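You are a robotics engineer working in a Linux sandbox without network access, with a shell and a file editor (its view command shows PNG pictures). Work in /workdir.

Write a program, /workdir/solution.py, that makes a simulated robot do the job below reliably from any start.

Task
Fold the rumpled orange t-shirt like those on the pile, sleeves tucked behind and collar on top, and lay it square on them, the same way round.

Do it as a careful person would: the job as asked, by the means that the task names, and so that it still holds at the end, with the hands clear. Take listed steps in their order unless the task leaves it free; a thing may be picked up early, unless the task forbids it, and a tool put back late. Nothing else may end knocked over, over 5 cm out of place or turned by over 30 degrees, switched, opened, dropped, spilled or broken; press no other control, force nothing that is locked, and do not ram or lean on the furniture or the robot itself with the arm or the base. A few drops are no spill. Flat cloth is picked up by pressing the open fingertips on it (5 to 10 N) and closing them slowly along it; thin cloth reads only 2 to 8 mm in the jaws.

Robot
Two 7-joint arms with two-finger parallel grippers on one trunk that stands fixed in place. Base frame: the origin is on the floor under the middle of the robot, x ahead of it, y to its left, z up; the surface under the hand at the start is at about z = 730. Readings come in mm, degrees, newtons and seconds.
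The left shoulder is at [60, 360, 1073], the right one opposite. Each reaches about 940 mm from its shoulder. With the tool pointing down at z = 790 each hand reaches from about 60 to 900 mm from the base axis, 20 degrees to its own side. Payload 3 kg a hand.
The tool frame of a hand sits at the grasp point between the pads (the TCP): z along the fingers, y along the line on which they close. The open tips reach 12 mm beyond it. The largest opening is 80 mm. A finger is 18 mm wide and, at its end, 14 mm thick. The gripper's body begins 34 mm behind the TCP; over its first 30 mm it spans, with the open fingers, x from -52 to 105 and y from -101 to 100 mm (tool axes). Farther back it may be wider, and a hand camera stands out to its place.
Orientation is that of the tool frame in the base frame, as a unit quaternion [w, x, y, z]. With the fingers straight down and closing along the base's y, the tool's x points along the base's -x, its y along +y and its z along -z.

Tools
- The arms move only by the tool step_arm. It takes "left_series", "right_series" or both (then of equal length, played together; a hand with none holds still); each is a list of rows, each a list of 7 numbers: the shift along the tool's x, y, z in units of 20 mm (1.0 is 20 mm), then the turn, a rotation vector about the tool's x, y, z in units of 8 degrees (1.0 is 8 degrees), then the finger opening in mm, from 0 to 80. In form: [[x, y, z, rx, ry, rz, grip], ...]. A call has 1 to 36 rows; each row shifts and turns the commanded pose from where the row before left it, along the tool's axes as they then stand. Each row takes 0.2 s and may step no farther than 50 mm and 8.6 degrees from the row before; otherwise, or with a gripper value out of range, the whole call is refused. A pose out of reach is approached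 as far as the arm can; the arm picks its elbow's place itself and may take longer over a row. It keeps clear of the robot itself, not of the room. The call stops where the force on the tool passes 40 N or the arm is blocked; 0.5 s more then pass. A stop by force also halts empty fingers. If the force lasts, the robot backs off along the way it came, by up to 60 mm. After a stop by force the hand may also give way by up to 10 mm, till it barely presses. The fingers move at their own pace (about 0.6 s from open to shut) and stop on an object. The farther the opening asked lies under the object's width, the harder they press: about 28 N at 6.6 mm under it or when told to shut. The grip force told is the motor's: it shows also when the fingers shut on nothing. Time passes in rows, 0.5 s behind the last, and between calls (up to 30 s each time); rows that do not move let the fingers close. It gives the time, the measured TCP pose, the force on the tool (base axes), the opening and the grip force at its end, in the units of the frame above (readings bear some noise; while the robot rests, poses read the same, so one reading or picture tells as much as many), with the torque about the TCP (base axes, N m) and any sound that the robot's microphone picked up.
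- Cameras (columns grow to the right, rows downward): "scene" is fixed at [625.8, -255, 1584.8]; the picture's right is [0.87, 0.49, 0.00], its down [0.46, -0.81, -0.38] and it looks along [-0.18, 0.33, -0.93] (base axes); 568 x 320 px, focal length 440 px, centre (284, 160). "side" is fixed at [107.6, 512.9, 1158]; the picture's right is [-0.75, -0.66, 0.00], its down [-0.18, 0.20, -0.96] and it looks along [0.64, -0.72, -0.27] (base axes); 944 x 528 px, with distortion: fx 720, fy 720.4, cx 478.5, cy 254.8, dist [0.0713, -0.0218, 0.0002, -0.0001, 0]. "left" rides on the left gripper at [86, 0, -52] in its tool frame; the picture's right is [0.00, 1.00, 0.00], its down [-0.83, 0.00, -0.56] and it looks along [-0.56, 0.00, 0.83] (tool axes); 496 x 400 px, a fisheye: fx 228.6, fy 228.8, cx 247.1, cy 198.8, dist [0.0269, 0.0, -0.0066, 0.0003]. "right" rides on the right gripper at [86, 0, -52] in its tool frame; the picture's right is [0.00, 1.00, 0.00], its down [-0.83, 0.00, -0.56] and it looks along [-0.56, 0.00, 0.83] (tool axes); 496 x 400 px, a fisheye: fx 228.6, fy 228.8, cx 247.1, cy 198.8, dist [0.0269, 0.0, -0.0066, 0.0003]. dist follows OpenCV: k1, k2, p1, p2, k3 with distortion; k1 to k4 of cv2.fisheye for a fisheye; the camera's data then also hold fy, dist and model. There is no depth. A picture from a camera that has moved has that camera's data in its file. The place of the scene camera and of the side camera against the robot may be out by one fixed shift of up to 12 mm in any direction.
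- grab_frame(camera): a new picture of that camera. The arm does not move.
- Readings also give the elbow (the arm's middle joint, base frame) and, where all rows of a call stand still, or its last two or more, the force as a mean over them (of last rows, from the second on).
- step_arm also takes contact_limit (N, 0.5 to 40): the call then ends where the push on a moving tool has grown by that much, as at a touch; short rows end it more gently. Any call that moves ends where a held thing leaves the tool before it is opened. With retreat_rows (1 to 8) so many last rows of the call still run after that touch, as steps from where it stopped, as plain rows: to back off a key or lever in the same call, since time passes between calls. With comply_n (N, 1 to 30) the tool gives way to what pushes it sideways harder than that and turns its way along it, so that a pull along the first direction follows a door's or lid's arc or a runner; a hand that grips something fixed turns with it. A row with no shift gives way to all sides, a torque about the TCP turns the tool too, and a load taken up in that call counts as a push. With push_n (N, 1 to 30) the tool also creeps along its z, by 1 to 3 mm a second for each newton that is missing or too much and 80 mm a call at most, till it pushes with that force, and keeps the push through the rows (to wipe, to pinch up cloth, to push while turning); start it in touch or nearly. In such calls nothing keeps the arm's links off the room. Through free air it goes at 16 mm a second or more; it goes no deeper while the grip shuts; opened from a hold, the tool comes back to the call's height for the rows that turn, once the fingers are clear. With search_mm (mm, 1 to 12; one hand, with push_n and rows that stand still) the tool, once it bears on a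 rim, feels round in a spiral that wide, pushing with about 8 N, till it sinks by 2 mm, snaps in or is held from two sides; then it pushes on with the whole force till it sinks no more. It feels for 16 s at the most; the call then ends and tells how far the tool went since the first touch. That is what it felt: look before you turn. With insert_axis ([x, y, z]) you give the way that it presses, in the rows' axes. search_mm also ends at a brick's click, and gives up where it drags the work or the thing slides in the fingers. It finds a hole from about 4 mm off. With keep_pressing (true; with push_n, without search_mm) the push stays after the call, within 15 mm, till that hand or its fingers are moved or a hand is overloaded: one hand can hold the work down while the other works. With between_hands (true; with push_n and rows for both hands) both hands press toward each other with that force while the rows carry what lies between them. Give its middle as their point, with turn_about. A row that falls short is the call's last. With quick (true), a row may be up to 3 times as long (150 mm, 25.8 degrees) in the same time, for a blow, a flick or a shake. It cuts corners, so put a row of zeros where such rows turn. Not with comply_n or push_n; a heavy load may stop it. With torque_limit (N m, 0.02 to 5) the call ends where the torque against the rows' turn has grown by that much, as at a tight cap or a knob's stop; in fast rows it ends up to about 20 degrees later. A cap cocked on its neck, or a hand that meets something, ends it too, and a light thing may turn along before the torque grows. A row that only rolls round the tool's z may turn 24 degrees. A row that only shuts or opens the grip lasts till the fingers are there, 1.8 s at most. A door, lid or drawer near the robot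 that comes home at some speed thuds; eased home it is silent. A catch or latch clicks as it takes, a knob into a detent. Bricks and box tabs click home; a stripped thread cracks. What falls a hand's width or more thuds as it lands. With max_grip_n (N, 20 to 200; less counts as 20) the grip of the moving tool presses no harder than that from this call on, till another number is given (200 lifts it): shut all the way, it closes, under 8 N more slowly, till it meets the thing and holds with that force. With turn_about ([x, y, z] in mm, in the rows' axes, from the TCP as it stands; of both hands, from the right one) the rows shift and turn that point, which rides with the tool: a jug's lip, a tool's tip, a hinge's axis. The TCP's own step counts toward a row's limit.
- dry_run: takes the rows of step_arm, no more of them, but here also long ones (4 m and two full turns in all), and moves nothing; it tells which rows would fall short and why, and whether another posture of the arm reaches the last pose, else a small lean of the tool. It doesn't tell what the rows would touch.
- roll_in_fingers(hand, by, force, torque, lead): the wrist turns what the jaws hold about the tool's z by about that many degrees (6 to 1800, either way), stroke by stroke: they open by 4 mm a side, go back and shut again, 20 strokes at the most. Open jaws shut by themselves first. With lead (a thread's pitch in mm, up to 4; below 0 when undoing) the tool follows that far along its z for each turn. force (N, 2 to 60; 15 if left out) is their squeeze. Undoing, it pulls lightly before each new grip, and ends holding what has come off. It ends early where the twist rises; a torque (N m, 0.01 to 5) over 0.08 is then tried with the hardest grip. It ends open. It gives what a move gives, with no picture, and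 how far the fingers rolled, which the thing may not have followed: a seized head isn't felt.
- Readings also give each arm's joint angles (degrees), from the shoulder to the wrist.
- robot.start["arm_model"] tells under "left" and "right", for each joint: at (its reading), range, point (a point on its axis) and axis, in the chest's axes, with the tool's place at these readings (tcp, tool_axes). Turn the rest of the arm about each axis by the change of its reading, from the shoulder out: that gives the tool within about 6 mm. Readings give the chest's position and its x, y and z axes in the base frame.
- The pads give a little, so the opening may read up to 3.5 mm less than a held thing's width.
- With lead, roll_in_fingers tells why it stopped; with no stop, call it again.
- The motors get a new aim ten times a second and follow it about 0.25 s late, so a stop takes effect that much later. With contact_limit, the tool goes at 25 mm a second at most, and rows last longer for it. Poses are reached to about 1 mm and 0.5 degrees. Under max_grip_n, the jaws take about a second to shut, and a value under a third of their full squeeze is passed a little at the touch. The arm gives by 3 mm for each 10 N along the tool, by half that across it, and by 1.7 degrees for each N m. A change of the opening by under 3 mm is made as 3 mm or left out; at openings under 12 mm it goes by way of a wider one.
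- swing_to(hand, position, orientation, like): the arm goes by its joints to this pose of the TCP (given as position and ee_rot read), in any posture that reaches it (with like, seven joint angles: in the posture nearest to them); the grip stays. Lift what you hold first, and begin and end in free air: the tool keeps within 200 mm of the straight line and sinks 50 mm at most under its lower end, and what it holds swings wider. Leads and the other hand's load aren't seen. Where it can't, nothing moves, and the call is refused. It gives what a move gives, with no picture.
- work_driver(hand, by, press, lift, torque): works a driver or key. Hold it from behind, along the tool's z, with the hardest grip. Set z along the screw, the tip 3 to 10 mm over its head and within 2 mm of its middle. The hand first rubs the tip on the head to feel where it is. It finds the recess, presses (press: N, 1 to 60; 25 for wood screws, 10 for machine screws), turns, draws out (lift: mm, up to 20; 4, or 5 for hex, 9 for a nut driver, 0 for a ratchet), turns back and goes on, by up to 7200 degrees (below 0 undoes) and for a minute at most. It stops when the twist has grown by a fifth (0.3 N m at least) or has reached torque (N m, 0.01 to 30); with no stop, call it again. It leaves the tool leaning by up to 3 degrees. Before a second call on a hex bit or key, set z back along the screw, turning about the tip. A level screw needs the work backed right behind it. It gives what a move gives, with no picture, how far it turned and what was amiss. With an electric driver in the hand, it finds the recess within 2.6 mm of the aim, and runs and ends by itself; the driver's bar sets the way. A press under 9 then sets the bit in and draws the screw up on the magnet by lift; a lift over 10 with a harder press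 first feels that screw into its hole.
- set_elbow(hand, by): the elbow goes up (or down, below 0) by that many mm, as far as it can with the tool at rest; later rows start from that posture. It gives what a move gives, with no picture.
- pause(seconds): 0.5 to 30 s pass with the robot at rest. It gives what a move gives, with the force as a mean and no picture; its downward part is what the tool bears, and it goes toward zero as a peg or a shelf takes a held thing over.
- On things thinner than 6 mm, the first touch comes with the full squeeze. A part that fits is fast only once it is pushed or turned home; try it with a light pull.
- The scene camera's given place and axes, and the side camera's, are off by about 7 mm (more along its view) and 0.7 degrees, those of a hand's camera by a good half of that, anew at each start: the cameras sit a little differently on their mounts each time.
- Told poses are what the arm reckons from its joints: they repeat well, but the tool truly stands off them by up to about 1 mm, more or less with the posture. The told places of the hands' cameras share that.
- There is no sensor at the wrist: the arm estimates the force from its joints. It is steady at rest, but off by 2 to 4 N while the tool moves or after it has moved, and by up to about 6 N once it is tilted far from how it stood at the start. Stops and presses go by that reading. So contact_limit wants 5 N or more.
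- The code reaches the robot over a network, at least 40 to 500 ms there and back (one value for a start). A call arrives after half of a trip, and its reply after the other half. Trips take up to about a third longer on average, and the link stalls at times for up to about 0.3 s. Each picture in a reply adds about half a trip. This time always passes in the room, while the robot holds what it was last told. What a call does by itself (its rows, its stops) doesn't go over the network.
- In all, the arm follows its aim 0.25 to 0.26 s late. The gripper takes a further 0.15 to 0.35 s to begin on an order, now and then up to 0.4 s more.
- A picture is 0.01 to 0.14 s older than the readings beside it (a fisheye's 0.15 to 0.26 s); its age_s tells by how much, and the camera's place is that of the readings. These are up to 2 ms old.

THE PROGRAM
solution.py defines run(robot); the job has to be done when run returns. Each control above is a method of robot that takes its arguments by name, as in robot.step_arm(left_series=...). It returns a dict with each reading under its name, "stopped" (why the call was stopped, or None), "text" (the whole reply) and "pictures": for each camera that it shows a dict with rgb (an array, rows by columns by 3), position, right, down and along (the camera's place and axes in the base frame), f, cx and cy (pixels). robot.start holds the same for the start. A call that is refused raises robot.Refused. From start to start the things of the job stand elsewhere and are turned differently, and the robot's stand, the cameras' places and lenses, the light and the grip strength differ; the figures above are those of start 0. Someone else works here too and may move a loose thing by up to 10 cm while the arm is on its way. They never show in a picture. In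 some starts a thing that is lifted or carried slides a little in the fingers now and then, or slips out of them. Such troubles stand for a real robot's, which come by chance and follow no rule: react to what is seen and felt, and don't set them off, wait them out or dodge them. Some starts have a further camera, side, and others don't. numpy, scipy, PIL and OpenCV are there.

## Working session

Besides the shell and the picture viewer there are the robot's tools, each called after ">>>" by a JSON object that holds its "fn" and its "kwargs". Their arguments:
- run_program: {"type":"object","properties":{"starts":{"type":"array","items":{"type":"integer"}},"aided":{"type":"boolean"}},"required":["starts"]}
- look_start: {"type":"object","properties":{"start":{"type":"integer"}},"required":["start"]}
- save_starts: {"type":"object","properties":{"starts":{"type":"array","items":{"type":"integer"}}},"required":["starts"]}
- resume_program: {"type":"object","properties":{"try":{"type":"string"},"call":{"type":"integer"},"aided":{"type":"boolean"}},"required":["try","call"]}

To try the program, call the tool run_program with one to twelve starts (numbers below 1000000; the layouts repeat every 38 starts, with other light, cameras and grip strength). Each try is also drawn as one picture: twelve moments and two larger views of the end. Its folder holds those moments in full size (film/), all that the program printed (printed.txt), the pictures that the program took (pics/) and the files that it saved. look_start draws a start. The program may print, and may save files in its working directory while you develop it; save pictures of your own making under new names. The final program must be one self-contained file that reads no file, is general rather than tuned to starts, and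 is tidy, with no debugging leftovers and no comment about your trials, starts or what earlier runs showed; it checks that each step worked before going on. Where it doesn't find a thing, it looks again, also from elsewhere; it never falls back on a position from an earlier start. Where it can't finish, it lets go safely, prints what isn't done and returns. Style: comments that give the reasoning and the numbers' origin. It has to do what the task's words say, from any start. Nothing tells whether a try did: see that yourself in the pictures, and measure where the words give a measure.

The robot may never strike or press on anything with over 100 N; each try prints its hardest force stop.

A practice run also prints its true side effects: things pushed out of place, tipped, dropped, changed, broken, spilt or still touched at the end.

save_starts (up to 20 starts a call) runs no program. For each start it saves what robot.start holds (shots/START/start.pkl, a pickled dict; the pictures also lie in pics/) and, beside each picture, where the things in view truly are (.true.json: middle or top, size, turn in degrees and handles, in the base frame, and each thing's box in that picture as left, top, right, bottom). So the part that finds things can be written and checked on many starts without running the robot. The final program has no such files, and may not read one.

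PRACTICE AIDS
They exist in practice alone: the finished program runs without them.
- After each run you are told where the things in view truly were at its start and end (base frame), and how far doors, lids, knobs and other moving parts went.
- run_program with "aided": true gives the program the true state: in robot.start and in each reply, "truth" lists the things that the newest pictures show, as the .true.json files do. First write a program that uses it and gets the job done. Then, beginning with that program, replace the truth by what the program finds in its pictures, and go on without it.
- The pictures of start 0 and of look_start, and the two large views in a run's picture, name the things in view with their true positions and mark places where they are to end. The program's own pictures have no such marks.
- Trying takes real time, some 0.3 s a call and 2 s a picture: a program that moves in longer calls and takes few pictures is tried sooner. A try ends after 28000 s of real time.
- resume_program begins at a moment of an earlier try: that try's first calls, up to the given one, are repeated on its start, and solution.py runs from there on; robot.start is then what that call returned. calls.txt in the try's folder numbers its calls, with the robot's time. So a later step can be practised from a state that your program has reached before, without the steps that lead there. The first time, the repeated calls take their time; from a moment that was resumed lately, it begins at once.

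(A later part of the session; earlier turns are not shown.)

```bash
cd /workdir && sed -n 1,520p src/c_job.py
```

```text
# ---------------------------------------------------------------- the job

def across_reach(x, radius):
    """How far past the robot's middle a hand gets at that x, within that radius of its shoulder."""
    return np.sqrt(radius ** 2 - (x - SHOULDER["left"][0]) ** 2) - SHOULDER["left"][1]


def radius(hand, points):
    """Level distance from a hand's shoulder. Upright at the table, a hand works from 290 to 790 mm."""
    return np.linalg.norm(np.asarray(points) - SHOULDER[hand][:2], axis=-1)


def abreast(middle, z, angle, roll=0.0, half=78.0, skew=0.0):
    """Both hands side by side, facing that way and closing along it, their cameras outward.
    Roll swings the fingers ahead; skew puts the left hand ahead and the right one behind."""
    return {h: dict(xy=middle + OUT[h] * (half * way(angle + 90) + skew * way(angle)), z=z, roll=roll * OUT[h],
                    yaw=wrap(angle - 90 * OUT[h], -60 * OUT[h])) for h in HANDS}


class Job:
    def __init__(self, robot):
        self.arms = Arms(robot)
        self.near = None                # x of the table's near edge
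        self.pile = None
        self.yc = 100.0                 # y of the open shirt's middle
        self.home = None                # where the pile belongs, while it stands elsewhere
        self.stacked = False

    # ------------------------------------------------------------ places

    @property
    def xn(self):
        """Near edge of the open shirt. The work keeps to the table's front 430 mm; the basket is behind."""
        return self.near + np.clip(330 - self.near, 30, 48)

    @property
    def y_limit(self):
        """How far left both hands can work side by side: far out the right one's reach sets that, and
        near the robot the left arm's foot."""
        return min(across_reach(self.xn + 20, 840), 0.7 * self.xn + 6)

    # ------------------------------------------------------------ looking

    def overview(self, x, y, z=400.0):
        self.arms.travel({h: dict(x=x, y=y + 200 * OUT[h], z=TABLE + z, yaw=-90 * OUT[h], pitch=-5, roll=0, grip=80)
                          for h in HANDS}, TABLE + 150)
        return [self.arms.picture(h) for h in HANDS]

    def survey(self):
        """Look over the whole table, from farther right and left too if its edge or the pile does not show."""
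        for y in (0, -150, 120):
            self.arms.travel({h: dict(x=480, y=y - 70 + 260 * OUT[h], z=TABLE + 490, yaw=0, pitch=-5, roll=0, grip=80) for h in HANDS})
            cameras = [self.arms.picture(h) for h in HANDS] + self.overview(500, y, 470)
            self.near = self.near or find_edge(cameras[2:])
            spot = None if self.pile is None else self.pile.origin
            self.pile = find_pile(cameras[1], spot) or find_pile(cameras[3], spot) or find_pile(cameras[0], spot) or self.pile
            if self.near and self.pile:
                self.yc = max(self.pile.leftmost() + 32 + LENGTH / 2, 10)
                log('near', self.near, 'pile', self.pile.origin.round(), round(self.pile.angle, 1), 'yc', round(self.yc), 'xn', self.xn)
                return cameras
        raise Trouble("the pile or the table's edge does not show")

    def shirt_in(self, cameras, height):
        """The plan view, and the mask of the cloth that lies beside the pile."""
        corners = self.pile.box(PILE_SIZE + 8)
        plan = Plan(cameras, TABLE + height, np.vstack([np.column_stack([corners, [z] * 4]) for z in (TABLE, PILE_TOP - 6)]))
        things = [mask for mask in (opened(m, 5) for m in plan.garments()) if area(mask) > 20000]    # a heap covers 50000
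        if not things:
            raise Trouble("the shirt does not show")
        return plan, max(things, key=area)

    def look(self, y, height, tag='look'):
        plan, mask = self.shirt_in(self.overview(max(self.xn + 125, 440), y), height)
        dbg(tag, plan, masks=[mask])
        if tag in ('strip', 'packet'): snap(tag)
        return plan, mask

    def over_pile(self, spot):
        """A picture from straight above: at this pitch the camera is 63 mm behind the fingers."""
        self.arms.travel({"right": dict(xy=np.clip(spot + [0, -20], [400, -900], [800, 0]), z=TABLE + 340, yaw=90, pitch=-20, roll=0, grip=80)})
        return self.arms.picture("right")

    def locate_pile(self, spot):
        for shift in ((0, 0), (-60, -90), (60, 90)):
            pile = find_pile(self.over_pile(spot + shift), spot)
            if pile is not None:
                log('pile', pile.origin.round(), round(pile.angle, 1))
                self.pile = pile
                return
        raise Trouble("the pile does not show")

    def stack_outline(self, spot):
        """The pile by its outline alone, as a shirt on it hides its print."""
        mask = stack_mask(Plan([self.over_pile(spot)], PILE_TOP), spot)
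        middle, _, angle = cv2.minAreaRect(points_of(mask).astype(np.float32))
        return Frame(middle, wrap(angle, self.pile.angle, 90))

    # ------------------------------------------------------------ handling

    def park(self, hand):
        self.arms.travel({hand: dict(x=430, y=560 * OUT[hand], z=TABLE + 400, yaw=-90 * OUT[hand], pitch=0, roll=0)})

    def pinch(self, stances, opening=44.0, surface=TABLE + 3.0, approach=True, least=1.2):
        """Press the open fingertips on the cloth and close them. From the pile's height down they
        go slowly, so that nothing is hit hard should it have been moved under them."""
        arms = self.arms
        z = surface + TIP
        down = {h: dict(stances[h], grip=opening) for h in stances}
        arms.move({h: [dict(down[h], z=z + 130)] * approach + [dict(down[h], z=z + 48)] for h in down}, ease=1)
        for enough in (least, least, 1.2):
            low = {h: z + 1 + (opening / 2 + 7) * abs(arms.axes(h)[2, 1]) + 9 * abs(arms.axes(h)[2, 0]) for h in down}
            arms.move({h: [dict(z=low[h])] for h in down}, pace=10, ease=1)
            if arms.script is not None:
                return
            try:
                arms.rows({h: [{}, {}, dict(grip=0), {}] for h in down}, push_n=7.0)
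            except Trouble:
                # Fingertips that scrape the bare table can trip the force stop; they close without pressing then.
                arms.rows({h: [dict(grip=0), {}] for h in down})
            log('pinched', {h: arms.opening(h) for h in down})
            down = {h: down[h] for h in down if arms.opening(h) < enough}
            if not down:
                return
            opening = min(opening + 16, 80)
            arms.move({h: [dict(z=z + 24), dict(down[h], grip=opening)] for h in down}, wait=2)
        raise Trouble("a pinch caught nothing")

    def release(self, hands, opening=36.0):
        self.arms.move({h: [dict(grip=opening)] for h in hands})

    def set_aside(self, hand):
        """Let the shirt that hangs from this hand down on the free part of the table."""
        arms = self.arms
        free = dict(x=max(self.near + 220, 450), y=self.yc, z=TABLE + 520, yaw=-90 * OUT[hand], pitch=0, roll=0)
        arms.travel({hand: free}, TABLE + 300, upright=False)
        arms.move({hand: [dict(z=TABLE + 90)]}, ease=2)
        self.release([hand], 60)
        arms.move({hand: [dict(z=TABLE + 250)]})

    def let_go(self):
        """After a mishap: one hand puts down whatever is still held, and both end open and clear."""
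        arms = self.arms
        keeper = next((h for h in HANDS if arms.holds(h)), None)
        for hand in sorted(HANDS, key=lambda h: h == keeper):
            for step in ([self.set_aside] if hand == keeper else []) + [lambda h: self.release([h], 60), self.park]:
                with contextlib.suppress(Trouble):
                    step(hand)

    # ------------------------------------------------------------ opening the shirt

    def find_shirt(self):
        """The shirt's mask and its leftmost tip. From the pile, or from beyond the left hand's reach,
        the right hand fetches it first."""
        for _ in range(3):
            cameras = self.survey()
            try:
                plan, shirt = self.shirt_in(cameras, 8)
            except Trouble:
                spot, surface = self.pile.place(60, 0), PILE_TOP + 30
            else:
                rim, middle = outline(shirt), points_of(shirt).mean(0)
                tip = rim[np.argmax((rim - middle)[:, 1] + 0.5 * np.linalg.norm(rim - middle, axis=1))]
                dbg('heap', plan, [tip], masks=[shirt])
                if radius("left", tip) < 840:
                    return shirt, tip
                spot, surface = middle, PILE_TOP + 10
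            self.park("left")
            self.pinch({"right": stance("right", spot, 45, surface)}, 60, surface)
            self.set_aside("right")
        raise Trouble("the shirt does not show")

    def draw_out(self, tip, shirt):
        """The left hand lifts the shirt by a tip, so that the corner farthest from it hangs lowest, and
        lays that corner out on the table. Gives the corner, the cloth's mask and the corner's level
        distance from the hand."""
        arms, T = self.arms, TABLE
        direction = tip_direction(shirt, tip)
        self.park("right")
        self.pinch({"left": stance("left", tip - 20 * direction, wrap(heading(direction), -70, 180))})
        x, y = max(self.near + 180, 450), max(self.pile.leftmost() + 70, -150)
        lift = {"left": [dict(xy=(tip + points_of(shirt).mean(0)) / 2, z=T + 250, pitch=0), dict(x=x, y=y, z=T + 600, yaw=0)]}
        for yaw, enough in ((0, 390), (-170, 385), (-40, 372)):
            arms.move(lift, ease=2, wait=2)
            arms.move({"left": [dict(y=y + 20, z=T + 560, yaw=yaw), dict(y=y + 190, z=T + 495), dict(y=y + 480, z=T + 290)],
                       "right": [{}, {}, dict(x=x, y=y + 60, z=T + 330, yaw=90, pitch=-15)]}, ease=2)
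            plan, shirt = self.shirt_in([arms.picture("right")], 4)
            rim = outline(shirt)
            rim = rim[rim[:, 1] < y + 330]
            if not len(rim):
                raise Trouble("the shirt's lowest corner does not show")
            distances = np.linalg.norm(rim - arms.at("left")[:2], axis=1)
            tail, reach = rim[np.argmax(distances)], distances.max()
            log('tail', tail, round(reach))
            dbg('tail', plan, [tail], masks=[shirt])
            if reach > enough:
                return tail, shirt, min(reach, 408)
            lift = {"right": [dict(x=450, y=-450, z=T + 420)], "left": [dict(y=y + 350, z=T + 450), dict(y=y, z=T + 600)]}
        return tail, shirt, 0.0

    def lay_diagonal(self, tail, shirt, span):
        """The right hand takes the tail too, both lay the shirt down toward the robot, and the left
        one lets go to look at it."""
        arms, T = self.arms, TABLE
        direction = tip_direction(shirt, tail)
        self.pinch({"right": stance("right", tail - 22 * direction, wrap(heading(direction) + 90, 0, 180))})
        xn, y, half = self.xn, self.yc + 20, (span + 92) / 2
        x0 = min(xn + 380, 890)
        arms.move({"left": [dict(z=T + 400), dict(x=x0, y=y + half, yaw=-90)],
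                   "right": [dict(z=T + 200, pitch=0), dict(x=x0, y=y - half, z=T + 400, yaw=0)]}, ease=2, wait=2)
        arms.move({h: [dict(x=x0 - 110, z=T + 335), dict(x=xn + 10, z=T + 70)] for h in HANDS}, ease=2)
        arms.move({"left": [dict(y=y + half - 15, z=T + 35)], "right": [dict(z=T + 50)]})
        self.release(["left"], 50)
        arms.travel({"left": dict(x=max(xn + 170, 450), y=y + 90, z=T + 400, pitch=-10, grip=80)}, T + 150)
        plan, shirt = self.shirt_in([arms.picture("left")], 6)
        lie = Lie(shirt)
        log('diagonal', round(lie.score), round(lie.angle))
        dbg('diag', plan, [lie.place(52, 120)], polys=[CUT @ turned(lie.angle).T + lie.origin])
        return lie

    def open_up(self, shirt, tip):
        """Get a sleeve's tip into the left hand and the hem's corner opposite into the right one. Those
        two lie farthest apart, so going from lowest point to lowest point ends at them. Then the left
        hand changes to the shoulder on the corner's side."""
        arms = self.arms
        for _ in range(5):
            tip, shirt, span = self.draw_out(tip, shirt)
            if not span:
                arms.move({"left": [dict(y=arms.aim["left"][1] + 120, z=TABLE + 60)]}, ease=2)
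                self.release(["left"], 50)
                continue
            lie = self.lay_diagonal(tip, shirt, span)
            if lie.score > 400 and abs(wrap(lie.angle + 135)) < 25:
                self.pinch({"left": stance("left", lie.place(52, 120), wrap(lie.angle, -90, 180))})
                return self.hang_and_lay(span, 52, corner=True)
            self.release(["right"], 50)
            _, shirt = self.look(self.yc, 6)
            tip = min(outline(shirt), key=lambda point: point[1])
        raise Trouble("the shirt does not open")

    def hang_and_lay(self, span, top, corner=False):
        """Hang the shirt by one side and lay it down toward the robot. The hands are span apart, the left
        one that far below the collar. With corner, the right one holds the hem's very corner."""
        arms, T, xn = self.arms, TABLE, self.xn
        y = {"left": self.yc + LENGTH / 2 - top, "right": self.yc + LENGTH / 2 - top - span}
        # The sleeve hangs 395 mm low; it is dragged a little, which straightens it.
        x0 = {h: min(xn + 465, 60 + np.sqrt(890 ** 2 - (y[h] - SHOULDER[h][1]) ** 2)) for h in HANDS}
        rise, pitch = {"left": 0, "right": 25 * corner}, {"left": 0, "right": 30 * corner}
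        roll = {h: np.clip((radius(h, [xn, y[h]]) - 310) / 5, 0, 0 if corner else 20) * OUT[h] for h in HANDS}
        arms.move({h: [dict(z=T + 130), dict(x=x0[h] - 130, y=y[h], z=T + 415 + rise[h], yaw=-90 * OUT[h], pitch=pitch[h]),
                       dict(x=x0[h])] for h in HANDS}, ease=2, wait=3)
        arms.move({h: [dict(x=x0[h] - 10, z=T + 395 + rise[h]), dict(x=xn + 45, z=T + 50 + rise[h] / 2, pitch=pitch[h] / 2),
                       dict(x=xn + 8 - rise[h] / 2, z=T + 28, roll=roll[h], pitch=0)] for h in HANDS}, ease=2)
        self.release(HANDS)

    def turn_over(self, line, top):
        """Hanging by its far side, the shirt drops its pleats. It comes down on its other face, with
        what lay beyond the pinches folded on top."""

        along = line["left"] - line["right"]
        stances = {h: stance(h, line[h], wrap(heading(along), -90 * OUT[h], 180)) for h in HANDS}
        stances["right"]["roll"] = 3 * np.sign(along @ way(stances["right"]["yaw"] + 90))

        def act():
            self.pinch(stances, 36, least=2.9)
            self.hang_and_lay(np.linalg.norm(line["left"] - line["right"]) + 4, top)

        self.arms.perform(act)

    # ------------------------------------------------------------ folding

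    def fold_near_side(self):
        """Turn the shirt over till it lies smooth and face down, its near side folded onto its back."""
        for turns in range(7):
            shirt = OpenShirt(*self.look(self.yc, 4, 'lie'))
            if turns and shirt.half_folded:
                return shirt
            line = shirt.line(121, 124)
            self.turn_over(line, shirt.local(line["left"])[0])
        raise Trouble("the shirt does not come to lie smooth")

    def fold_far_side(self, shirt):
        """Take the far sleeve and hem corner, and mirror them in a line alongside the near fold."""
        arms, T, edge = self.arms, TABLE, shirt.fold
        spots = {"left": shirt.sleeve - 20 * shirt.out + 3 * shirt.along, "right": shirt.corner - 18 * (shirt.along + shirt.out)}
        yaws = {"left": edge.angle + 90, "right": edge.angle + 180}
        steps = {}
        for h, lift, width, used in (("left", 80, WIDTH, 80), ("right", 40, WIDTH - 13, 36)):
            along, across = edge.local(spots[h])
            end = 2 * width - across + used
            steps[h] = [dict(xy=edge.place(along, across + k * (end - across)), z=T + z, pitch=0)
                        for k, z in ((0.12, 15 + 0.6 * lift), (0.5, 15 + lift), (0.88, 22 + 0.5 * lift), (1, 25))]
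            log('far', h, round(along), round(across), round(end))

        def act():
            lean = level_pitch("left", [*spots["left"], T + TIP], yaws["left"], 15)[0]
            self.pinch({"left": dict(xy=spots["left"], yaw=yaws["left"], pitch=lean, roll=0),
                        "right": stance("right", spots["right"], yaws["right"])}, 36)
            arms.move(steps, pace=20, ease=1)
            self.release(HANDS, 30)
            along = edge.local(spots["left"])[0]
            arms.move({"left": [dict(z=T + 75, grip=36), dict(xy=edge.place(along, WIDTH + 15)), dict(z=T + 36), dict(xy=edge.place(along, 70), z=T + 30)],
                       "right": [dict(z=T + 75)]}, pace=20)

        arms.perform(act)

    def follow(self, stops, **options):
        self.arms.move({h: [stop[h] for stop in stops] for h in HANDS}, **options)

    def pinch_abreast(self, grip, opening, surface):
        """So close together, the hands lean apart as far as their reach allows. Near the robot the
        left one does the leaning, as the right one's wrist would line up with its forearm."""
        right = np.clip(0.13 * (grip["right"]["xy"][0] - 370), 0, 20)
        lean = {"left": min(28 - right, 20), "right": right}
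        grip = {h: dict(g, grip=opening, pitch=level_pitch(h, [*g["xy"], TABLE + 20], g["yaw"], lean[h])[0]) for h, g in grip.items()}
        log('abreast', {h: (g['xy'].round().tolist(), g['pitch']) for h, g in grip.items()})
        self.arms.move({h: [dict(grip[h], xy=grip[h]["xy"] + [0, 110 * OUT[h]], z=TABLE + 220), dict(grip[h], z=TABLE + 100)]
                        for h in HANDS})
        self.pinch(grip, opening, surface, approach=False, least=3.5)

    def part(self):
        """Take the hands up, and the left one aside."""
        aim = self.arms.aim
        self.arms.move({h: [dict(z=aim[h][2] + 80), dict(y=aim[h][1] + 150 * (h == "left"), z=TABLE + 220, roll=0)] for h in HANDS})

    def fold_in_half(self, strip):
        """Bring the hem over onto the shoulders. On the way the strip is drawn to the right, till both
        hands reach those. Gives the y of the packet."""
        arms, T, angle = self.arms, TABLE, strip.angle - 180
        opening = (56, 44)[V(2, 3)]
        half = np.clip(strip.widths[0] / 2 - 22, 78, 90)
        start, skew = strip.end(half)
        start += opening / 2 - 10
        collar = min(strip.length / 2, self.y_limit + 45 - strip.origin[1])
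        top = collar - 334
        log('half collar', strip.place(collar, 0).round(), 'drawn', round(strip.length / 2 - collar), 'skew', round(skew), 'opening', opening, 'brush', V(2))

        def at(s, z, roll=0, face=0, slack=2.5):
            return abreast(strip.place(s, 0), T + z, angle, roll, half - slack, face * skew)

        def act():
            self.pinch_abreast(at(start, 17, -5, 1, 0), opening, T + 4)
            self.follow([at(start + 0.35 * (top - start), 150, 0, 1), at(top, 227), at(collar - 195, 180)], pace=25, ease=2)
            end = collar
            if arms.script is None:
                plan, mask = self.shirt_in([arms.picture(h) for h in HANDS], 6)
                end = max(strip.local(edge_point(mask, strip.place(collar - 120, t), strip.along))[0] for t in range(-70, 71, 7))
                dbg('hem', plan, [strip.place(end, 0)], masks=[mask])
                log('half seen', round(end - collar))
                if abs(end - collar) > 90:
                    raise Trouble("the collar is not where it was drawn to")
            land = end - opening + 9
            self.follow([at(end - 150, 160), at(land - 25, 85, 8, -1), at(land, 38, 14, -1)], pace=22, ease=2)
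            self.release(HANDS, 60)
            if V(2):
                self.follow([at(land + 10, 42, 0, -1), at(land + 60, 38, 0, -1)], pace=15)
            self.part()

        arms.perform(act, elbow=0.5)
        return strip.place(collar, 0)[1] - 120

    def carry(self, packet):
        """The packet lies face down. Lifted by its fold, it hangs with the collar lowest; that comes down
        at the pile's far edge, and the hands draw the fold to its near edge."""
        arms, T, Z, pile = self.arms, TABLE, PILE_TOP, self.pile
        opening = (56, 44, 70)[V(3)]
        start, skew = packet.end(80)
        start += opening / 2 - 10
        free = packet.length / 2 - start - opening / 2
        log('variant carry', opening, 'free', round(free), 'skew', round(skew), 'brush', V(2, 2))
        end = 121 - free
        lifted, over, turn = packet.place(start + 30, 0), pile.place(138, 0), wrap(pile.angle - packet.angle + 180)

        def on_pile(s, z, roll):
            return abreast(pile.place(s, 0), Z + z, pile.angle, roll, 78, -skew)

        def act():
            self.pinch_abreast(abreast(packet.place(start, 0), T + 17, packet.angle - 180, -6, 80, skew), opening, T + 8)
            self.follow([abreast(lifted, T + free + 40, packet.angle - 180)]
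                        + [abreast(lifted + k * (over - lifted), Z + free + 45, packet.angle - 180 + k * turn) for k in np.linspace(0, 1, 7)],
                        pace=30, ease=2, wait=4)
            if arms.script is None: snap('carry')
            self.follow([on_pile(138, free + 22, 0), on_pile(end + 14, 44, 12), on_pile(end, 33, 14)], pace=20, ease=1)
            self.release(HANDS, 60)
            self.stacked = arms.script is None
            if V(2, 2):
                self.follow([on_pile(end - 10, 44, 0), on_pile(end - 60, 36, 0)], pace=15)
            self.part()

        arms.perform(act, elbow=0.5)

    def check_stack(self):
        self.park("left")
        picture = self.over_pile(self.pile.origin)
        dbg('end', Plan([picture], TABLE + 62), polys=[self.pile.box()])
        snap('end')
        faults = stack_faults(picture, self.pile)
        log('faults', faults)
        self.stacked = True or not faults
        if not self.stacked:
            raise Trouble("the shirt does not lie neatly on the pile: " + " and ".join(faults))

    # ------------------------------------------------------------ sliding the pile

    def stroke(self, pile, side, distance, tilt):
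        """A shove from the side that lies that many degrees round from the pile's collar: the better
        hand for it, the mm of reach that it lacks, its first and last place, and the pile after it."""
        outward = way(pile.angle + side)
        touch = pile.origin + outward * ((116 if abs(side) == 90 else 131) + TIP * np.sin(np.radians(tilt)))
        places = np.column_stack([touch + np.outer([25, -distance], outward), [TABLE + (24 if 0 < side < 180 else 17)] * 2])
        fingers = attitude(heading(-outward), tilt, 0.0)[:, 2]
        lack = {h: -ease_of_reach(h, places, fingers).min() for h in HANDS}
        lack["left"] += 1 + max(-200 - places[:, 1].min(), 0)       # farther over, its forearm meets the trunk
        lack = {h: lack[h] + 5 * max(lack[h] - 50, 0) for h in HANDS}   # leaning more, the hand's body meets the pile
        hand = min(lack, key=lack.get)
        return hand, lack[hand], places, Frame(pile.origin - distance * outward, pile.angle)

    def after(self, legs):
        return Frame(self.pile.origin - sum(d * way(self.pile.angle + side) for side, d in legs), self.pile.angle)

    def route(self, choices, fault, tilt):
        """The cheapest of those lists of shoves; fault rates where the pile ends, in mm."""
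        best = (np.inf, None)
        for cost, legs in sorted((20 * fault(self.after(legs)) + sum(d + 70 for _, d in legs), legs) for legs in choices):
            if cost >= best[0]:
                break
            pile = self.pile
            for leg in legs:
                _, lack, _, pile = self.stroke(pile, *leg, tilt)
                cost += 10 * (lack + max(self.near + 70 - pile.origin[0], 0))
            best = min(best, (cost, legs))
        log('route', round(best[0]), best[1])
        return best[1]

    def shove(self, side, distance, tilt=0.0):
        """Slide the pile with both open fingertips; at the far right corner, that goes between them.
        Gives where the pile should be then."""
        arms = self.arms
        hand, lack, (first, last), after = self.stroke(self.pile, side, distance, tilt)
        log('shove', side, round(distance), hand, round(lack), first.round())
        push = unit(last - first)[:2]
        yaw = wrap(heading(push), -45 * OUT[hand], 180)

        def act():
            arms.move({hand: [dict(xy=first[:2], z=TABLE + 200, yaw=yaw, pitch=tilt * np.sign(way(yaw) @ push), roll=0, grip=80),
                              dict(z=TABLE + 75)]}, pace=30, ease=1)
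            arms.move({hand: [dict(z=first[2])]}, pace=10)
            arms.move({hand: [dict(xy=last[:2])]}, pace=12, ease=1)
            arms.move({hand: [dict(xy=last[:2] - 25 * push, z=last[2] + 10), dict(z=TABLE + 200)]})

        if hand == "left":
            self.park("right")
        try:
            arms.perform(act, [hand])
        except Trouble as trouble:
            log('shove trouble', trouble)
            arms.move({hand: [dict(xy=arms.at(hand)[:2] - 15 * push, z=arms.at(hand)[2] + 15), dict(z=TABLE + 200)]})
        if hand == "left":
            self.park("left")
        return after.origin

    def way_in(self, strip_y):
        """The shoves that slide the pile as little as is needed for both hands to work over it."""
        shoves = [(side, d) for side in (-41, 0, -90, 180, 139, 90) for d in range(40, 300, 20)]
        choices = [[]] + [[a] for a in shoves] + [[a, b] for a in shoves for b in shoves if a[0] != b[0]]

        def fault(pile):
            left, right = pile.place(-90, 80), pile.place(-90, -80)
            along, across = pile.local(self.pile.origin)
            back = max(radius("right", pile.place(-160, t)) for t in (0, across)) if along > 18 else np.inf
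            missing = [radius("left", pile.place(138, 80)) - 910, 295 - radius("right", right), 335 - back,
                       (left - right) @ unit(SHOULDER["right"][:2] - right) - 95,
                       pile.leftmost() + 80 - strip_y, self.near + 100 - pile.origin[0]]
            slack = 15.0 * np.any(pile.origin != self.pile.origin)
            return np.sum(np.maximum(np.add(missing, slack), 0))

        return self.route(choices, fault, 0.0)

    def make_room(self, hem):
        """Over the hem, the hands reach 85 mm beyond it at about the height of the pile."""
        if self.pile.leftmost() > hem - 80:
            self.park("left")
            self.home = self.home or self.pile
            self.locate_pile(self.shove(90, (self.pile.leftmost() + 90 - hem) / self.pile.along[0]))

    def bring_pile(self, packet):
        self.park("left")
        self.locate_pile(self.pile.origin)
        for _ in range(4):
            legs = self.way_in(points_of(packet.mask)[:, 1].min())
            if not legs:
                return
            self.home = self.home or self.pile
            self.locate_pile(self.shove(*legs[0]))

    def return_pile(self):
        """Slide the pile back to within 18 mm of where it stood."""
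        if self.home is None:
            return
        self.park("left")
        seen = self.stack_outline(self.pile.origin)
        bias, twist = self.pile.origin - seen.origin, self.pile.angle - seen.angle
        for _ in range(6):
            along, across = self.pile.local(self.home.origin)
            log('return', round(along), round(across), round(self.pile.angle - self.home.angle, 1))
            a, b = (180 if along > 0 else 0, abs(along)), (90 if across < 0 else -90, abs(across))
            legs = self.route([[], [a], [b], [a, b], [b, a]], lambda p: max(np.linalg.norm(p.origin - self.home.origin) - 18, 0), 20.0)
            if not legs:
                self.home = None
                return
            self.pile = Frame(self.shove(*legs[0], 20.0), self.pile.angle)
            seen = self.stack_outline(self.pile.origin)
            self.pile = Frame(seen.origin + bias, seen.angle + twist)
        raise Trouble("the pile does not slide back to its place")

    # ------------------------------------------------------------ all of it

    def work(self):
        if not self.stacked:
```

```bash
cd /workdir && sed -n 520,560p src/c_job.py; cat src/b_vision.py src/b2_shape.py src/b3_finding.py src/z_dev.py
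```

```text
        if not self.stacked:
            shirt, tip = self.find_shirt()
            if self.home is not None and self.pile.origin[1] > self.home.origin[1]:
                self.return_pile()
                shirt, tip = self.find_shirt()
            self.open_up(shirt, tip)
            self.fold_far_side(self.fold_near_side())
            self.make_room(self.yc - LENGTH / 2)
            y = self.fold_in_half(Folded(*self.look(self.yc, 12, 'strip'), 90))
            self.bring_pile(Folded(*self.look(y, 12, 'packet'), 90))
            self.carry(Folded(*self.look(y, 12, 'packet'), 90))
        self.check_stack()
        if self.home is not None:
            self.return_pile()
            self.check_stack()


def run(robot):
    job = Job(robot)
    for _ in range(ATTEMPTS()):
        try:
            job.work()
            print("The shirt lies folded on the pile.")
            return
        except Trouble as trouble:
            log('TROUBLE', trouble, [f.name for f in _tb.extract_tb(trouble.__traceback__)])
            print("Setback:", str(trouble)[:90])
            job.let_go()
    with contextlib.suppress(Trouble):
        job.return_pile()
    if not job.stacked:
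        print("Not done: the shirt does not lie folded on the pile.")
    if job.home is not None:
        print("Not done: the pile is not back in its place.")

# ---------------------------------------------------------------- seeing

CELL = 2.0                              # mm a pixel in the plan view, about what the cameras resolve
PLAN_X = np.arange(100.0, 1260.0, CELL)     # rows of the plan view
PLAN_Y = np.arange(-1000.0, 900.0, CELL)    # its columns


def project(camera, points):
    """Pixels of base-frame points in a hand's fisheye, and whether each is in free view."""
    ray = points - camera["position"]
    x, y, z = ray @ camera["right"], ray @ camera["down"], ray @ camera["along"]
    r = np.hypot(x, y) + 1e-9
    angle = np.arctan2(r, z)
    bent = angle * np.polyval([*camera["dist"][::-1], 1.0], angle ** 2)
    u = camera["cx"] + camera["f"] * bent * x / r
    v = camera["cy"] + camera["fy"] * bent * y / r
    height, width = camera["rgb"].shape[:2]
    inside = (angle < 1.02) & (u > 2) & (u < width - 3) & (v > 2) & (v < height - 3)
    # The fingertips begin 13 degrees below the camera's axis, the gripper's body at 36;
    # open fingers leave a window of 14 degrees to each side between them.
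    below, aside = np.arctan2(y, z), np.arctan2(abs(x), z)
    free = (below < np.radians(13)) | ((below < np.radians(35)) & (aside < np.radians(14)))
    return u, v, inside & free


def balanced(rgb):
    """Colours as shares of the grey table's, which takes out exposure and colour cast."""
    pixels = rgb.reshape(-1, 3)[::7].astype(np.float32) + 1
    grey = pixels[(np.ptp(pixels, axis=1) < 0.3 * pixels.max(1)) & (pixels.mean(1) > 60)]
    if len(grey) < 100:
        grey = pixels
    bright = grey.mean(1)
    table = np.median(grey[bright >= np.median(bright)], 0)
    return (rgb.astype(np.float32) + 3) / (table + 3)


class Plan:
    """The pictures of one moment, laid on a level plane at the given height."""

    def __init__(self, cameras, height, screen=None):
        """screen: the corners of a box, behind which nothing counts as seen."""
        self.cameras = cameras
        grid = np.stack(np.broadcast_arrays(PLAN_X[:, None], PLAN_Y[None], height), -1).astype(np.float32)
        total, weight = 0.0, 0.0
        for camera in cameras:
            u, v, free = project(camera, grid)
            if screen is not None:
                eye = np.asarray(camera["position"])
                shade = eye[:2] + (screen - eye)[:, :2] * ((height - eye[2]) / (screen[:, 2:] - eye[2]))
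                free &= ~filled(cv2.convexHull(shade.astype(np.float32))[:, 0])
            colour = cv2.remap(balanced(camera["rgb"]), u.astype(np.float32), v.astype(np.float32), cv2.INTER_LINEAR)
            # Steep views count most: raised cloth is displaced least in them.
            ray = grid - camera["position"]
            share = free * (ray[..., 2] ** 2 / np.sum(ray ** 2, -1)) ** 6
            total, weight = total + colour * share[..., None], weight + share
        self.seen = weight > 1e-7
        self.colour = np.where(self.seen[..., None], total / np.maximum(weight, 1e-7)[..., None], 1.0).astype(np.float32)
        smooth = cv2.GaussianBlur(self.colour, (0, 0), 0.8)
        self.light = smooth.mean(2)
        self.red = np.log(smooth[..., 0] / smooth[..., 1])
        self.yellow = np.log(smooth[..., 1] / smooth[..., 2])
        # Against the table, red and yellow read 0.5 and 0.55 on the cloth, 0.22 and 0.35 on
        # wicker, and 0.07 and 0.3 on the print's cream ground.
        self.orange = (self.red > 0.31) & (self.yellow > 0.12)
        self.cream = opened((self.red < 0.14) & (self.red > -0.03) & (self.yellow > 0.17) & (self.light > 0.6), 3)

    def garments(self):
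        """Filled masks of all orange things."""
        printed = grown(self.cream & grown(opened(self.orange, 5), 40), 10) & (self.yellow > 0.17)
        cloth = self.orange | printed
        cloth = opened(cv2.morphologyEx(cloth.astype(np.uint8), cv2.MORPH_CLOSE, disc(2)), 2)
        found = []
        for contour in cv2.findContours(cloth.astype(np.uint8), cv2.RETR_EXTERNAL, cv2.CHAIN_APPROX_NONE)[0]:
            mask = cv2.drawContours(np.zeros(cloth.shape, np.uint8), [contour], -1, 1, -1) > 0
            if area(mask & self.orange) > 2500:
                found.append(mask)
        return found

    def prints(self):
        """Middle and heading (toward the collar) of each whole print: an oval of about 112 x 143 mm,
        lying across the chest, with a green dot on the collar's side."""
        ground = cv2.morphologyEx(self.cream.astype(np.uint8), cv2.MORPH_CLOSE, disc(8))
        found = []
        for contour in cv2.findContours(ground, cv2.RETR_EXTERNAL, cv2.CHAIN_APPROX_NONE)[0]:
            if cv2.contourArea(contour) * CELL ** 2 < 5000:
                continue
            oval = cv2.fillConvexPoly(np.zeros_like(ground), cv2.convexHull(contour), 1) > 0
            green = points_of(oval & (self.red < -0.15) & (self.yellow > 0.05))
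            if 8500 < area(oval) < 17000 and len(green) > 10:
                points = points_of(oval)
                middle = points.mean(0)
                by_dot = heading(green.mean(0) - middle)
                by_oval = wrap(heading(np.linalg.eigh(np.cov(points.T))[1][:, 0]), by_dot, 180)
                # A slanting view shears the two headings opposite ways, so their mean holds.
                found.append((middle, (by_dot + by_oval) / 2 + 1.3))
        return found


def disc(radius):
    n = 2 * int(round(radius / CELL)) + 1
    return cv2.getStructuringElement(cv2.MORPH_ELLIPSE, (n, n))


def opened(mask, radius):
    return cv2.morphologyEx(mask.astype(np.uint8), cv2.MORPH_OPEN, disc(radius)) > 0


def grown(mask, radius):
    return cv2.distanceTransform((~mask).astype(np.uint8), cv2.DIST_L2, 5) <= radius / CELL


def area(mask):
    return float(np.count_nonzero(mask)) * CELL ** 2


def points_of(mask):
    return np.stack([PLAN_X[rows], PLAN_Y[columns]], 1)


def outline(mask):
    contours = cv2.findContours(mask.astype(np.uint8), cv2.RETR_EXTERNAL, cv2.CHAIN_APPROX_NONE)[0]
    pixels = max(contours, key=len)[:, 0]
    return np.stack([PLAN_X[pixels[:, 1]], PLAN_Y[pixels[:, 0]]], 1)


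def filled(polygon):
    pixels = (np.asarray(polygon)[:, ::-1] - [PLAN_Y[0], PLAN_X[0]]) / CELL
    mask = np.zeros((len(PLAN_X), len(PLAN_Y)), np.uint8)
    return cv2.fillPoly(mask, [np.round(pixels * 8).astype(np.int32)], 1, shift=3) > 0


def tip_direction(mask, tip, radius=45.0):
    """The way that a tip of the outline points."""
    points = points_of(mask)
    return unit(tip - points[np.linalg.norm(points - tip, axis=1) < radius].mean(0))


# ---------------------------------------------------------------- the shirt's cut

# Measured on the shirt lying flat, in mm: (down from the collar, out from the middle line).
LENGTH, HALF_WIDTH = 488.0, 184.0
NECK, SHOULDER_SEAM, SLEEVE_TIP = (2.0, 57.0), (50.0, 150.0), (134.0, 267.0)
CUFF_END, ARMPIT = (217.0, 204.0), (204.0, 176.0)
HALF_CUT = np.array([(16.0, 0.0), (13.0, 35.0), NECK, (12.0, 68.0), SHOULDER_SEAM, (88.0, 215.0), SLEEVE_TIP,
                     CUFF_END, ARMPIT, (LENGTH, HALF_WIDTH), (LENGTH, 0.0)])
CUT = np.vstack([HALF_CUT, HALF_CUT[-2:0:-1] * [1, -1]])


def resampled(polygon, step=5.0):
    """Evenly spaced points of a closed outline, with their outward normals."""
    x, y = np.asarray(polygon, float).T
    if np.sum(x * np.roll(y, -1) - y * np.roll(x, -1)) < 0:
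        x, y = x[::-1], y[::-1]
    x, y = np.append(x, x[0]), np.append(y, y[0])
    run = np.concatenate([[0], np.cumsum(np.hypot(np.diff(x), np.diff(y)))])
    at = np.arange(0, run[-1], step)
    points = np.stack([np.interp(at, run, x), np.interp(at, run, y)], 1)
    along = np.roll(points, -2, 0) - np.roll(points, 2, 0)
    along /= np.linalg.norm(along, axis=1, keepdims=True) + 1e-9
    return points, along[:, ::-1] * [1, -1]


def turned(degrees):
    c, s = way(degrees)
    return np.array([[c, -s], [s, c]])


class Lie:
    """Where the cut lies best in an outline, of which only a part has to match."""

    def __init__(self, mask, cut=CUT, weights=None):
        self.mask = mask
        self.rim, self.normals = resampled(outline(mask))
        self.cut, self.cut_normals = resampled(cut)
        # Straight sides and hem match any fold line, so the shaped upper edge counts for more.
        self.weights = np.where(self.cut[:, 0] < CUFF_END[0] + 2, 1.0, 0.35)
        self.tree = cKDTree(self.rim)
        found = [self._refined(*guess) for guess in self._voted()]
        self.score, self.angle, self.origin, self.matched = max(found, key=lambda f: f[0])

    def _voted(self):
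        """Each pair of points with like normals votes for the shift that joins them."""
        peaks = []
        for angle in range(0, 360, 4):
            rotation = turned(angle)
            i, j = np.nonzero(self.cut_normals @ rotation.T @ self.normals.T > np.cos(np.radians(12)))
            shifts = self.rim[j] - self.cut[i] @ rotation.T
            cells = np.floor((shifts - shifts.min(0)) / 6).astype(int)
            votes = np.zeros(cells.max(0) + 1, np.float32)
            np.add.at(votes, tuple(cells.T), self.weights[i])
            votes = cv2.GaussianBlur(votes, (0, 0), 1.0)
            best = np.unravel_index(np.argmax(votes), votes.shape)
            peaks.append((votes[best], angle, shifts.min(0) + (np.array(best) + 0.5) * 6))
        return [p[1:] for p in sorted(peaks, key=lambda p: -p[0])[:14]]

    def _refined(self, angle, origin):
        for spread in (14, 12, 10, 8, 7, 6, 6, 6):
            arms, normals = self.cut @ turned(angle).T, self.cut_normals @ turned(angle).T
            distance, j = self.tree.query(arms + origin)
            matched = np.exp(-(distance / spread) ** 2 / 2) * (np.sum(normals * self.normals[j], 1) > 0.85)
            share = (matched * self.weights)[:, None]
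            rows = np.column_stack([normals, (arms[:, 0] * normals[:, 1] - arms[:, 1] * normals[:, 0]) / 200])
            error = np.sum((self.rim[j] - arms - origin) * normals, 1)
            step = np.linalg.solve(rows.T @ (rows * share) + 0.5 * np.eye(3), (rows * share).T @ error)
            origin, angle = origin + step[:2], angle + np.degrees(step[2] / 200)
        # Folds only take cloth inward, so what lies outside the cut speaks against a match.
        spilled = area(self.mask & ~grown(filled(self.cut @ turned(angle).T + origin), 12))
        return 5.0 * np.sum(share) - spilled / 150, wrap(angle), origin, matched

    def place(self, down, out):
        return self.origin + turned(self.angle) @ [down, out]

    def local(self, points):
        return (np.asarray(points) - self.origin) @ turned(self.angle)


# ---------------------------------------------------------------- finding things

PILE_TOP = TABLE + 41.0                 # two folded shirts
PILE_SIZE = np.array([244.0, 215.0])    # from fold to collar, and across
WIDTH = 208.0                           # between the side folds; they spread a little under the upper half


class Frame:
    """Axes of something that lies on the table: along its length, and across to the left of that."""

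    def __init__(self, origin, angle):
        self.origin, self.angle = np.asarray(origin, float), float(angle)
        self.along, self.across = way(angle), way(angle + 90)

    def place(self, along, across):
        return self.origin + along * self.along + across * self.across

    def local(self, points):
        return (np.asarray(points) - self.origin) @ turned(self.angle)

    def box(self, size=PILE_SIZE):
        return np.array([self.place(i * size[0] / 2, j * size[1] / 2) for i, j in ((1, 1), (1, -1), (-1, -1), (-1, 1))])

    def leftmost(self):
        return self.box()[:, 1].max()


def find_edge(cameras):
    """The x of the table's near edge: the last line at which the picture brightens over most of its
    width. Seen from above the table, what lies below hides 17 mm more behind that edge."""
    plan = Plan(cameras, TABLE)
    bare = plan.seen[:-6] & ~plan.orange[:-6] & ~plan.orange[6:]
    rises = np.mean(((plan.light[6:] > 1.07 * plan.light[:-6]) & bare)[:, abs(PLAN_Y) < 250], 1)
    rows = np.nonzero((rises > 0.55) & (PLAN_X[3:-3] < 600))[0]
    return PLAN_X[3 + rows[-1]] - 17 if len(rows) else None


def find_pile(camera, spot=None):
    """The pile by its print, which lies 57 mm from its middle and 10 mm under its highest point.
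    A shirt that lies open shows a print too, but has more cloth round it."""
    plan = Plan([camera], PILE_TOP - 10)
    piles = [Frame(middle + 57 * way(angle) - 4 * way(angle + 90), angle) for middle, angle in plan.prints()]

    def crowded(pile):
        ring = filled(pile.box(PILE_SIZE + 110)) & ~filled(pile.box(PILE_SIZE + 50))
        return area(ring & plan.orange) / area(ring)

    piles = [p for p in piles if crowded(p) < 0.35 and (spot is None or np.linalg.norm(p.origin - spot) < 200)]
    return min(piles, key=crowded) if piles else None


def stack_mask(plan, spot):
    stacks = [m for m in plan.garments() if np.linalg.norm(points_of(m).mean(0) - spot) < 200]
    if not stacks:
        raise Trouble("the pile does not show")
    return max(stacks, key=area)


def edge_point(mask, inside, direction):
    """Where a ray from inside a mask leaves it for good."""
    points = inside + np.arange(0.0, 400.0)[:, None] * direction
    cells = np.round((points - [PLAN_X[0], PLAN_Y[0]]) / CELL).astype(int)
    cells = np.clip(cells, 0, np.array(mask.shape) - 1)
    hits = np.nonzero(mask[cells[:, 0], cells[:, 1]])[0]
    if not len(hits):
        raise Trouble("no cloth where it should lie")
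    return points[hits[-1]]


def side_line(mask, frame, sign, stations):
    """How far out the cloth reaches on one side of a frame, at each station along it."""
    across = way(frame.angle + 90)
    return np.array([frame.local(edge_point(mask, frame.place(s, 0), sign * across))[1] for s in stations])


class OpenShirt(Lie):
    """The shirt lying open, collar to the left. Its near side is folded over on top, as the hands
    left it; the far side is the one that is pinched next."""

    def __init__(self, plan, mask):
        super().__init__(mask)
        if self.score < 360 or abs(wrap(self.angle + 90)) > 30:
            raise Trouble("the shirt does not lie open")
        self.face_up = area(opened(~grown(~mask, 10) & ~plan.orange, 3)) > 2500       # a fifth of the print
        self.along, self.out = way(self.angle), way(self.angle + 90)
        self.edge = outline(mask)
        down, self.aside = self.local(self.edge).T
        self.tip = np.argmin(np.where((self.aside > 15) & (self.aside < 105), down, np.inf))
        self.corner, near = (self.edge[np.argmax(self.edge @ (self.along + k * self.out))] for k in (0.8, -0.8))
        self.sleeve = self.edge[np.argmax(self.aside)]
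        # With nothing folded under, the hem's corner is square (it reads about 100 degrees) and
        # 502 mm from the collar's tip, and 270 to 320 mm of the hem show.
        wedge = 360 * area(mask & (np.hypot(PLAN_X[:, None] - self.corner[0], PLAN_Y - self.corner[1]) < 100)) / (np.pi * 100 ** 2)
        length, hem = np.linalg.norm(self.corner - [self.edge[self.tip], near], axis=1)
        self.smooth = length > 472 and 88 < wedge < 108 and hem > 245
        stations = np.arange(70.0, 421.0, 50.0)
        fold = np.array([self.aside[abs(down - s) < 5].min(initial=0) for s in stations])
        slope, offset = np.polyfit(stations, fold, 1)
        self.fold = Frame(self.place(0, offset), self.angle + np.degrees(slope))
        bow = abs(fold - offset - slope * stations).max()
        span = self.fold.local([self.edge[self.tip], self.sleeve, self.corner])[:, 1] - [NECK[1], SLEEVE_TIP[1], HALF_WIDTH]
        self.half_folded = self.smooth and not self.face_up and bow < 14 and np.all(abs(span - [104, 95, 90]) < [22, 50, 30])
        log('lie', round(self.score), round(self.angle), 'up', self.face_up, 'length', round(length), 'wedge', round(wedge), 'hem', round(hem), self.smooth,
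            'fold', fold.round().astype(int).tolist(), 'bow', round(bow), 'span', span.round(), self.half_folded)

    def line(self, out_top, out_hem):
        """Pinch places at the ends of a line down the far side, that far from the middle line at the
        shoulder and at the hem. They are measured off the collar's tip and the hem's corner, as
        pleats may lie between."""
        wanted = np.hypot(np.interp(out_top, HALF_CUT[2:6, 1], HALF_CUT[2:6, 0]) - NECK[0], out_top - NECK[1])
        miss = abs(np.linalg.norm(self.edge - self.edge[self.tip], axis=1) - wanted)
        top = self.edge[np.argmin(np.where(self.aside > self.aside[self.tip], miss, np.inf))]
        hem = edge_point(self.mask, self.corner - (HALF_WIDTH - 3 - out_hem) * self.out - 100 * self.along, self.along)
        return {"left": top + 16 * self.along, "right": hem - 16 * self.along}


class Folded(Frame):
    """The shirt with both sides folded in; the frame points from its middle to the collar, which lies
    at about that heading."""

    def __init__(self, plan, mask, angle):
        super().__init__(points_of(mask).mean(0), angle)
        self.mask = mask
        self.length = np.ptp(self.local(points_of(mask))[:, 0])
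        stations = np.linspace(25 - self.length / 2, self.length / 2 - 65, 7)
        for _ in range(2):
            right, left = (side_line(mask, self, sign, stations) for sign in (-1, 1))
            slope, offset = np.polyfit(stations, (right + left) / 2, 1)
            super().__init__(self.place(0, offset), self.angle + np.degrees(slope))
        end, collar = np.percentile(self.local(points_of(mask))[:, 0], [1.0, 99.9]) - [3, 0]
        super().__init__(self.place((end + collar) / 2, 0), self.angle)
        self.length, self.widths = collar - end, left - right
        self.widest = abs(self.local(points_of(mask))[:, 1]).max()
        prints = [self.local(middle) for camera in plan.cameras for middle, _ in Plan([camera], TABLE + 20).prints()]
        log('folded', self.origin.round(), round(self.angle, 1), 'length', round(self.length), 'widths', self.widths.round().astype(int).tolist(), 'widest', round(self.widest), 'print', [p.round().tolist() for p in prints if abs(p).max() < 100])

    def end(self, half):
        """The end that is away from the collar, between two hands that far from the middle line: its
        place along the frame, and how much farther out it lies at the hand on the frame's right."""
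        right, left = (self.local(edge_point(self.mask, self.place(0, t), -self.along))[0] for t in (-half, half))
        return (left + right) / 2, np.clip((left - right) / 2, -12, 12)


def stack_faults(camera, pile):
    """What keeps the shirt from lying neatly on the pile, seen from above."""
    along, across = pile.local(outline(stack_mask(Plan([camera], PILE_TOP + 12), pile.origin))).T
    prints = [(pile.local(middle) + [57, 0], wrap(angle - pile.angle)) for middle, angle in Plan([camera], PILE_TOP + 26).prints()]
    log('stack along', round(along.min()), round(along.max()), 'across', round(across.min()), round(across.max()), 'print', [(p.round().tolist(), round(a, 1)) for p, a in prints])
    faults = []
    if max(abs(along).max() - PILE_SIZE[0] / 2, abs(across).max() - PILE_SIZE[1] / 2) > 25:
        faults.append("it reaches past the pile's edges")
    if not any(abs(offset).max() < 25 and abs(angle) < 12 for offset, angle in prints):
        faults.append("its print is not where the pile's was")
    return faults

# DEV
import time as _time, pickle as _pickle, os as _os, traceback as _tb
_STARTS={'[592.8, 198.4, 1058.6]': 0, '[514.4, 235.2, 1042.1]': 1, '[429.2, 320.9, 1070.9]': 2, '[593.8, 146.2, 1058.7]': 3, '[605.8, 155.3, 1085.8]': 4, '[603.1, 122.6, 1071.9]': 5, '[407.8, -46.7, 1083.3]': 6, '[640.3, 276.7, 1090.0]': 7, '[603.7, 276.4, 1009.8]': 8, '[515.4, 243.8, 1014.1]': 9, '[536.8, 280.1, 995.9]': 10, '[529.8, 281.0, 1090.2]': 11, '[408.7, 37.9, 1090.3]': 12, '[482.7, 48.1, 1039.8]': 13, '[657.0, 116.0, 1085.8]': 14, '[587.3, 182.0, 1079.2]': 15, '[520.4, 96.4, 1094.5]': 16, '[580.0, 249.8, 1060.4]': 17, '[407.6, 47.4, 1056.2]': 18, '[648.6, 177.1, 1030.0]': 19, '[652.1, 178.7, 1081.7]': 20, '[520.4, 294.4, 1069.3]': 21, '[491.5, 219.6, 1036.4]':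 22, '[545.7, 90.3, 1001.1]': 23, '[577.3, 173.0, 1096.2]': 24, '[547.9, 265.8, 1085.6]': 25, '[544.4, 225.6, 1058.1]': 26, '[664.5, 197.8, 1021.5]': 27, '[489.9, 257.4, 1068.9]': 28, '[679.6, 126.8, 1073.0]': 29, '[630.8, 204.4, 997.8]': 30, '[561.2, 165.0, 1013.3]': 31, '[551.9, 116.9, 1090.2]': 32, '[607.6, 211.7, 1002.3]': 33, '[606.2, 228.7, 993.7]': 34, '[616.6, 222.6, 1092.1]': 35, '[656.9, 184.3, 1058.1]': 36, '[577.7, 278.0, 1048.0]': 37}
_S={'n':0,'shots':0,'robot':None}
_ORDER=[0,1,2,6,7,10,11,13,21,26,28,35]
def ATTEMPTS(): return 1
def V(n,every=1):
    k=_ORDER.index(_S['n']) if _S['n'] in _ORDER else _S['n']
    return k//every%n
def log(*a):
    with open('log.txt','a') as f: print(*a,file=f)
def _r(v): return np.round(np.array(v,float)).astype(int).tolist()
class _Log:
    def __init__(s,robot):
        s.r=robot; s.start=robot.start; s.Refused=robot.Refused; s.t0=_time.time(); s.n=0; s.last=None
    def __getattr__(s,name):
        def call(**k):
            rep=getattr(s.r,name)(**k); s.n+=1
            if name=='dry_run':
                log(f'#{s.n} dry',rep['text'].split(chr(10))[0][:200] if 'other arm' in rep['text'] else rep['text'][:300].replace(chr(10),' ')); return rep
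            if name=='grab_frame':
                tr=[t for t in rep.get('truth') or [] if t['name']=='orange t-shirt']
                txt=' '.join(f"{a}={np.array(t[a]).tolist()}".replace('.0','').replace(' ','') for t in tr for a in t if a not in('name','box','centre'))
                txt+=' '+' '.join(f"P{_r(t['centre'][:2])}{round(t['yaw']+90)}".replace(' ','') for t in rep.get('truth') or [] if 'folded' in t['name'])
                if txt!=s.last: log(f"#{s.n} pic {k['camera']}",txt)
                s.last=txt
                return rep
            n=len(k.get('left_series') or k.get('right_series') or [])
            extra=[l for l in rep['text'].split('\n') if 'reach' in l or 'sound' in l or 'heard' in l]
            log(f"#{s.n} [{_time.time()-s.t0:.0f}s t={rep['t']}] {name[:4]} {n}",{a:b for a,b in k.items() if a in('hand','push_n','contact_limit')} or '',
              *[f"| {h[0]} {_r(rep[h+'_position'])} F{_r(rep[h+'_wrist_force'])} w{rep[h+'_grip_width']} q{_r(rep[h+'_joint angles'])}".replace(', ',',') for h in HANDS if h+'_series' in k or k.get('hand')==h],rep['stopped'] or '',*extra)
            return rep
        return call
def dbg(tag,plan,points=(),polys=(),masks=()):
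    _S['shots']+=1
    im=np.clip(plan.colour*200,0,255).astype(np.uint8)[:,:,::-1].copy()
    px=lambda p:np.round((np.asarray(p,float)[...,:2][...,::-1]-[PLAN_Y[0],PLAN_X[0]])/CELL).astype(np.int32)
    for m in masks: cv2.drawContours(im,cv2.findContours(m.astype(np.uint8),cv2.RETR_LIST,cv2.CHAIN_APPROX_NONE)[0],-1,(255,0,255),1)
    for p in polys: cv2.polylines(im,[px(p)],True,(0,160,0),1)
    for p in points: cv2.circle(im,tuple(px(p).tolist()),3,(255,0,0),-1)
    cv2.imwrite(f"d{_S['shots']:02d}_{tag}.png",im[::-1,::-1])
    _pickle.dump(plan.cameras,open(f"d{_S['shots']:02d}_{tag}.pkl",'wb'))
def snap(tag):
    _S['shots']+=1; r=_S['robot']
    for cam in ('side','scene'):
        if cam in _S['cams'] and (cam=='side' or tag=='carry'):
            cv2.imwrite(f"s{_S['shots']:02d}_{tag}_{cam}.jpg",r.grab_frame(camera=cam)['pictures'][cam]['rgb'][:,:,::-1])
_run=run
def run(robot):
    _S['n']=_STARTS.get(str(robot.start['left_position']),100+int(robot.start['left_position'][0]*10)); _S['robot']=_Log(robot); _S['cams']=list(robot.start['pictures']) or ['side','scene']
    log('start',_S['n'],_os.getcwd())
    try: _run(_S['robot'])
    except Exception as e:
        log(_tb.format_exc()); print('EXC',repr(e)[:100])
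```

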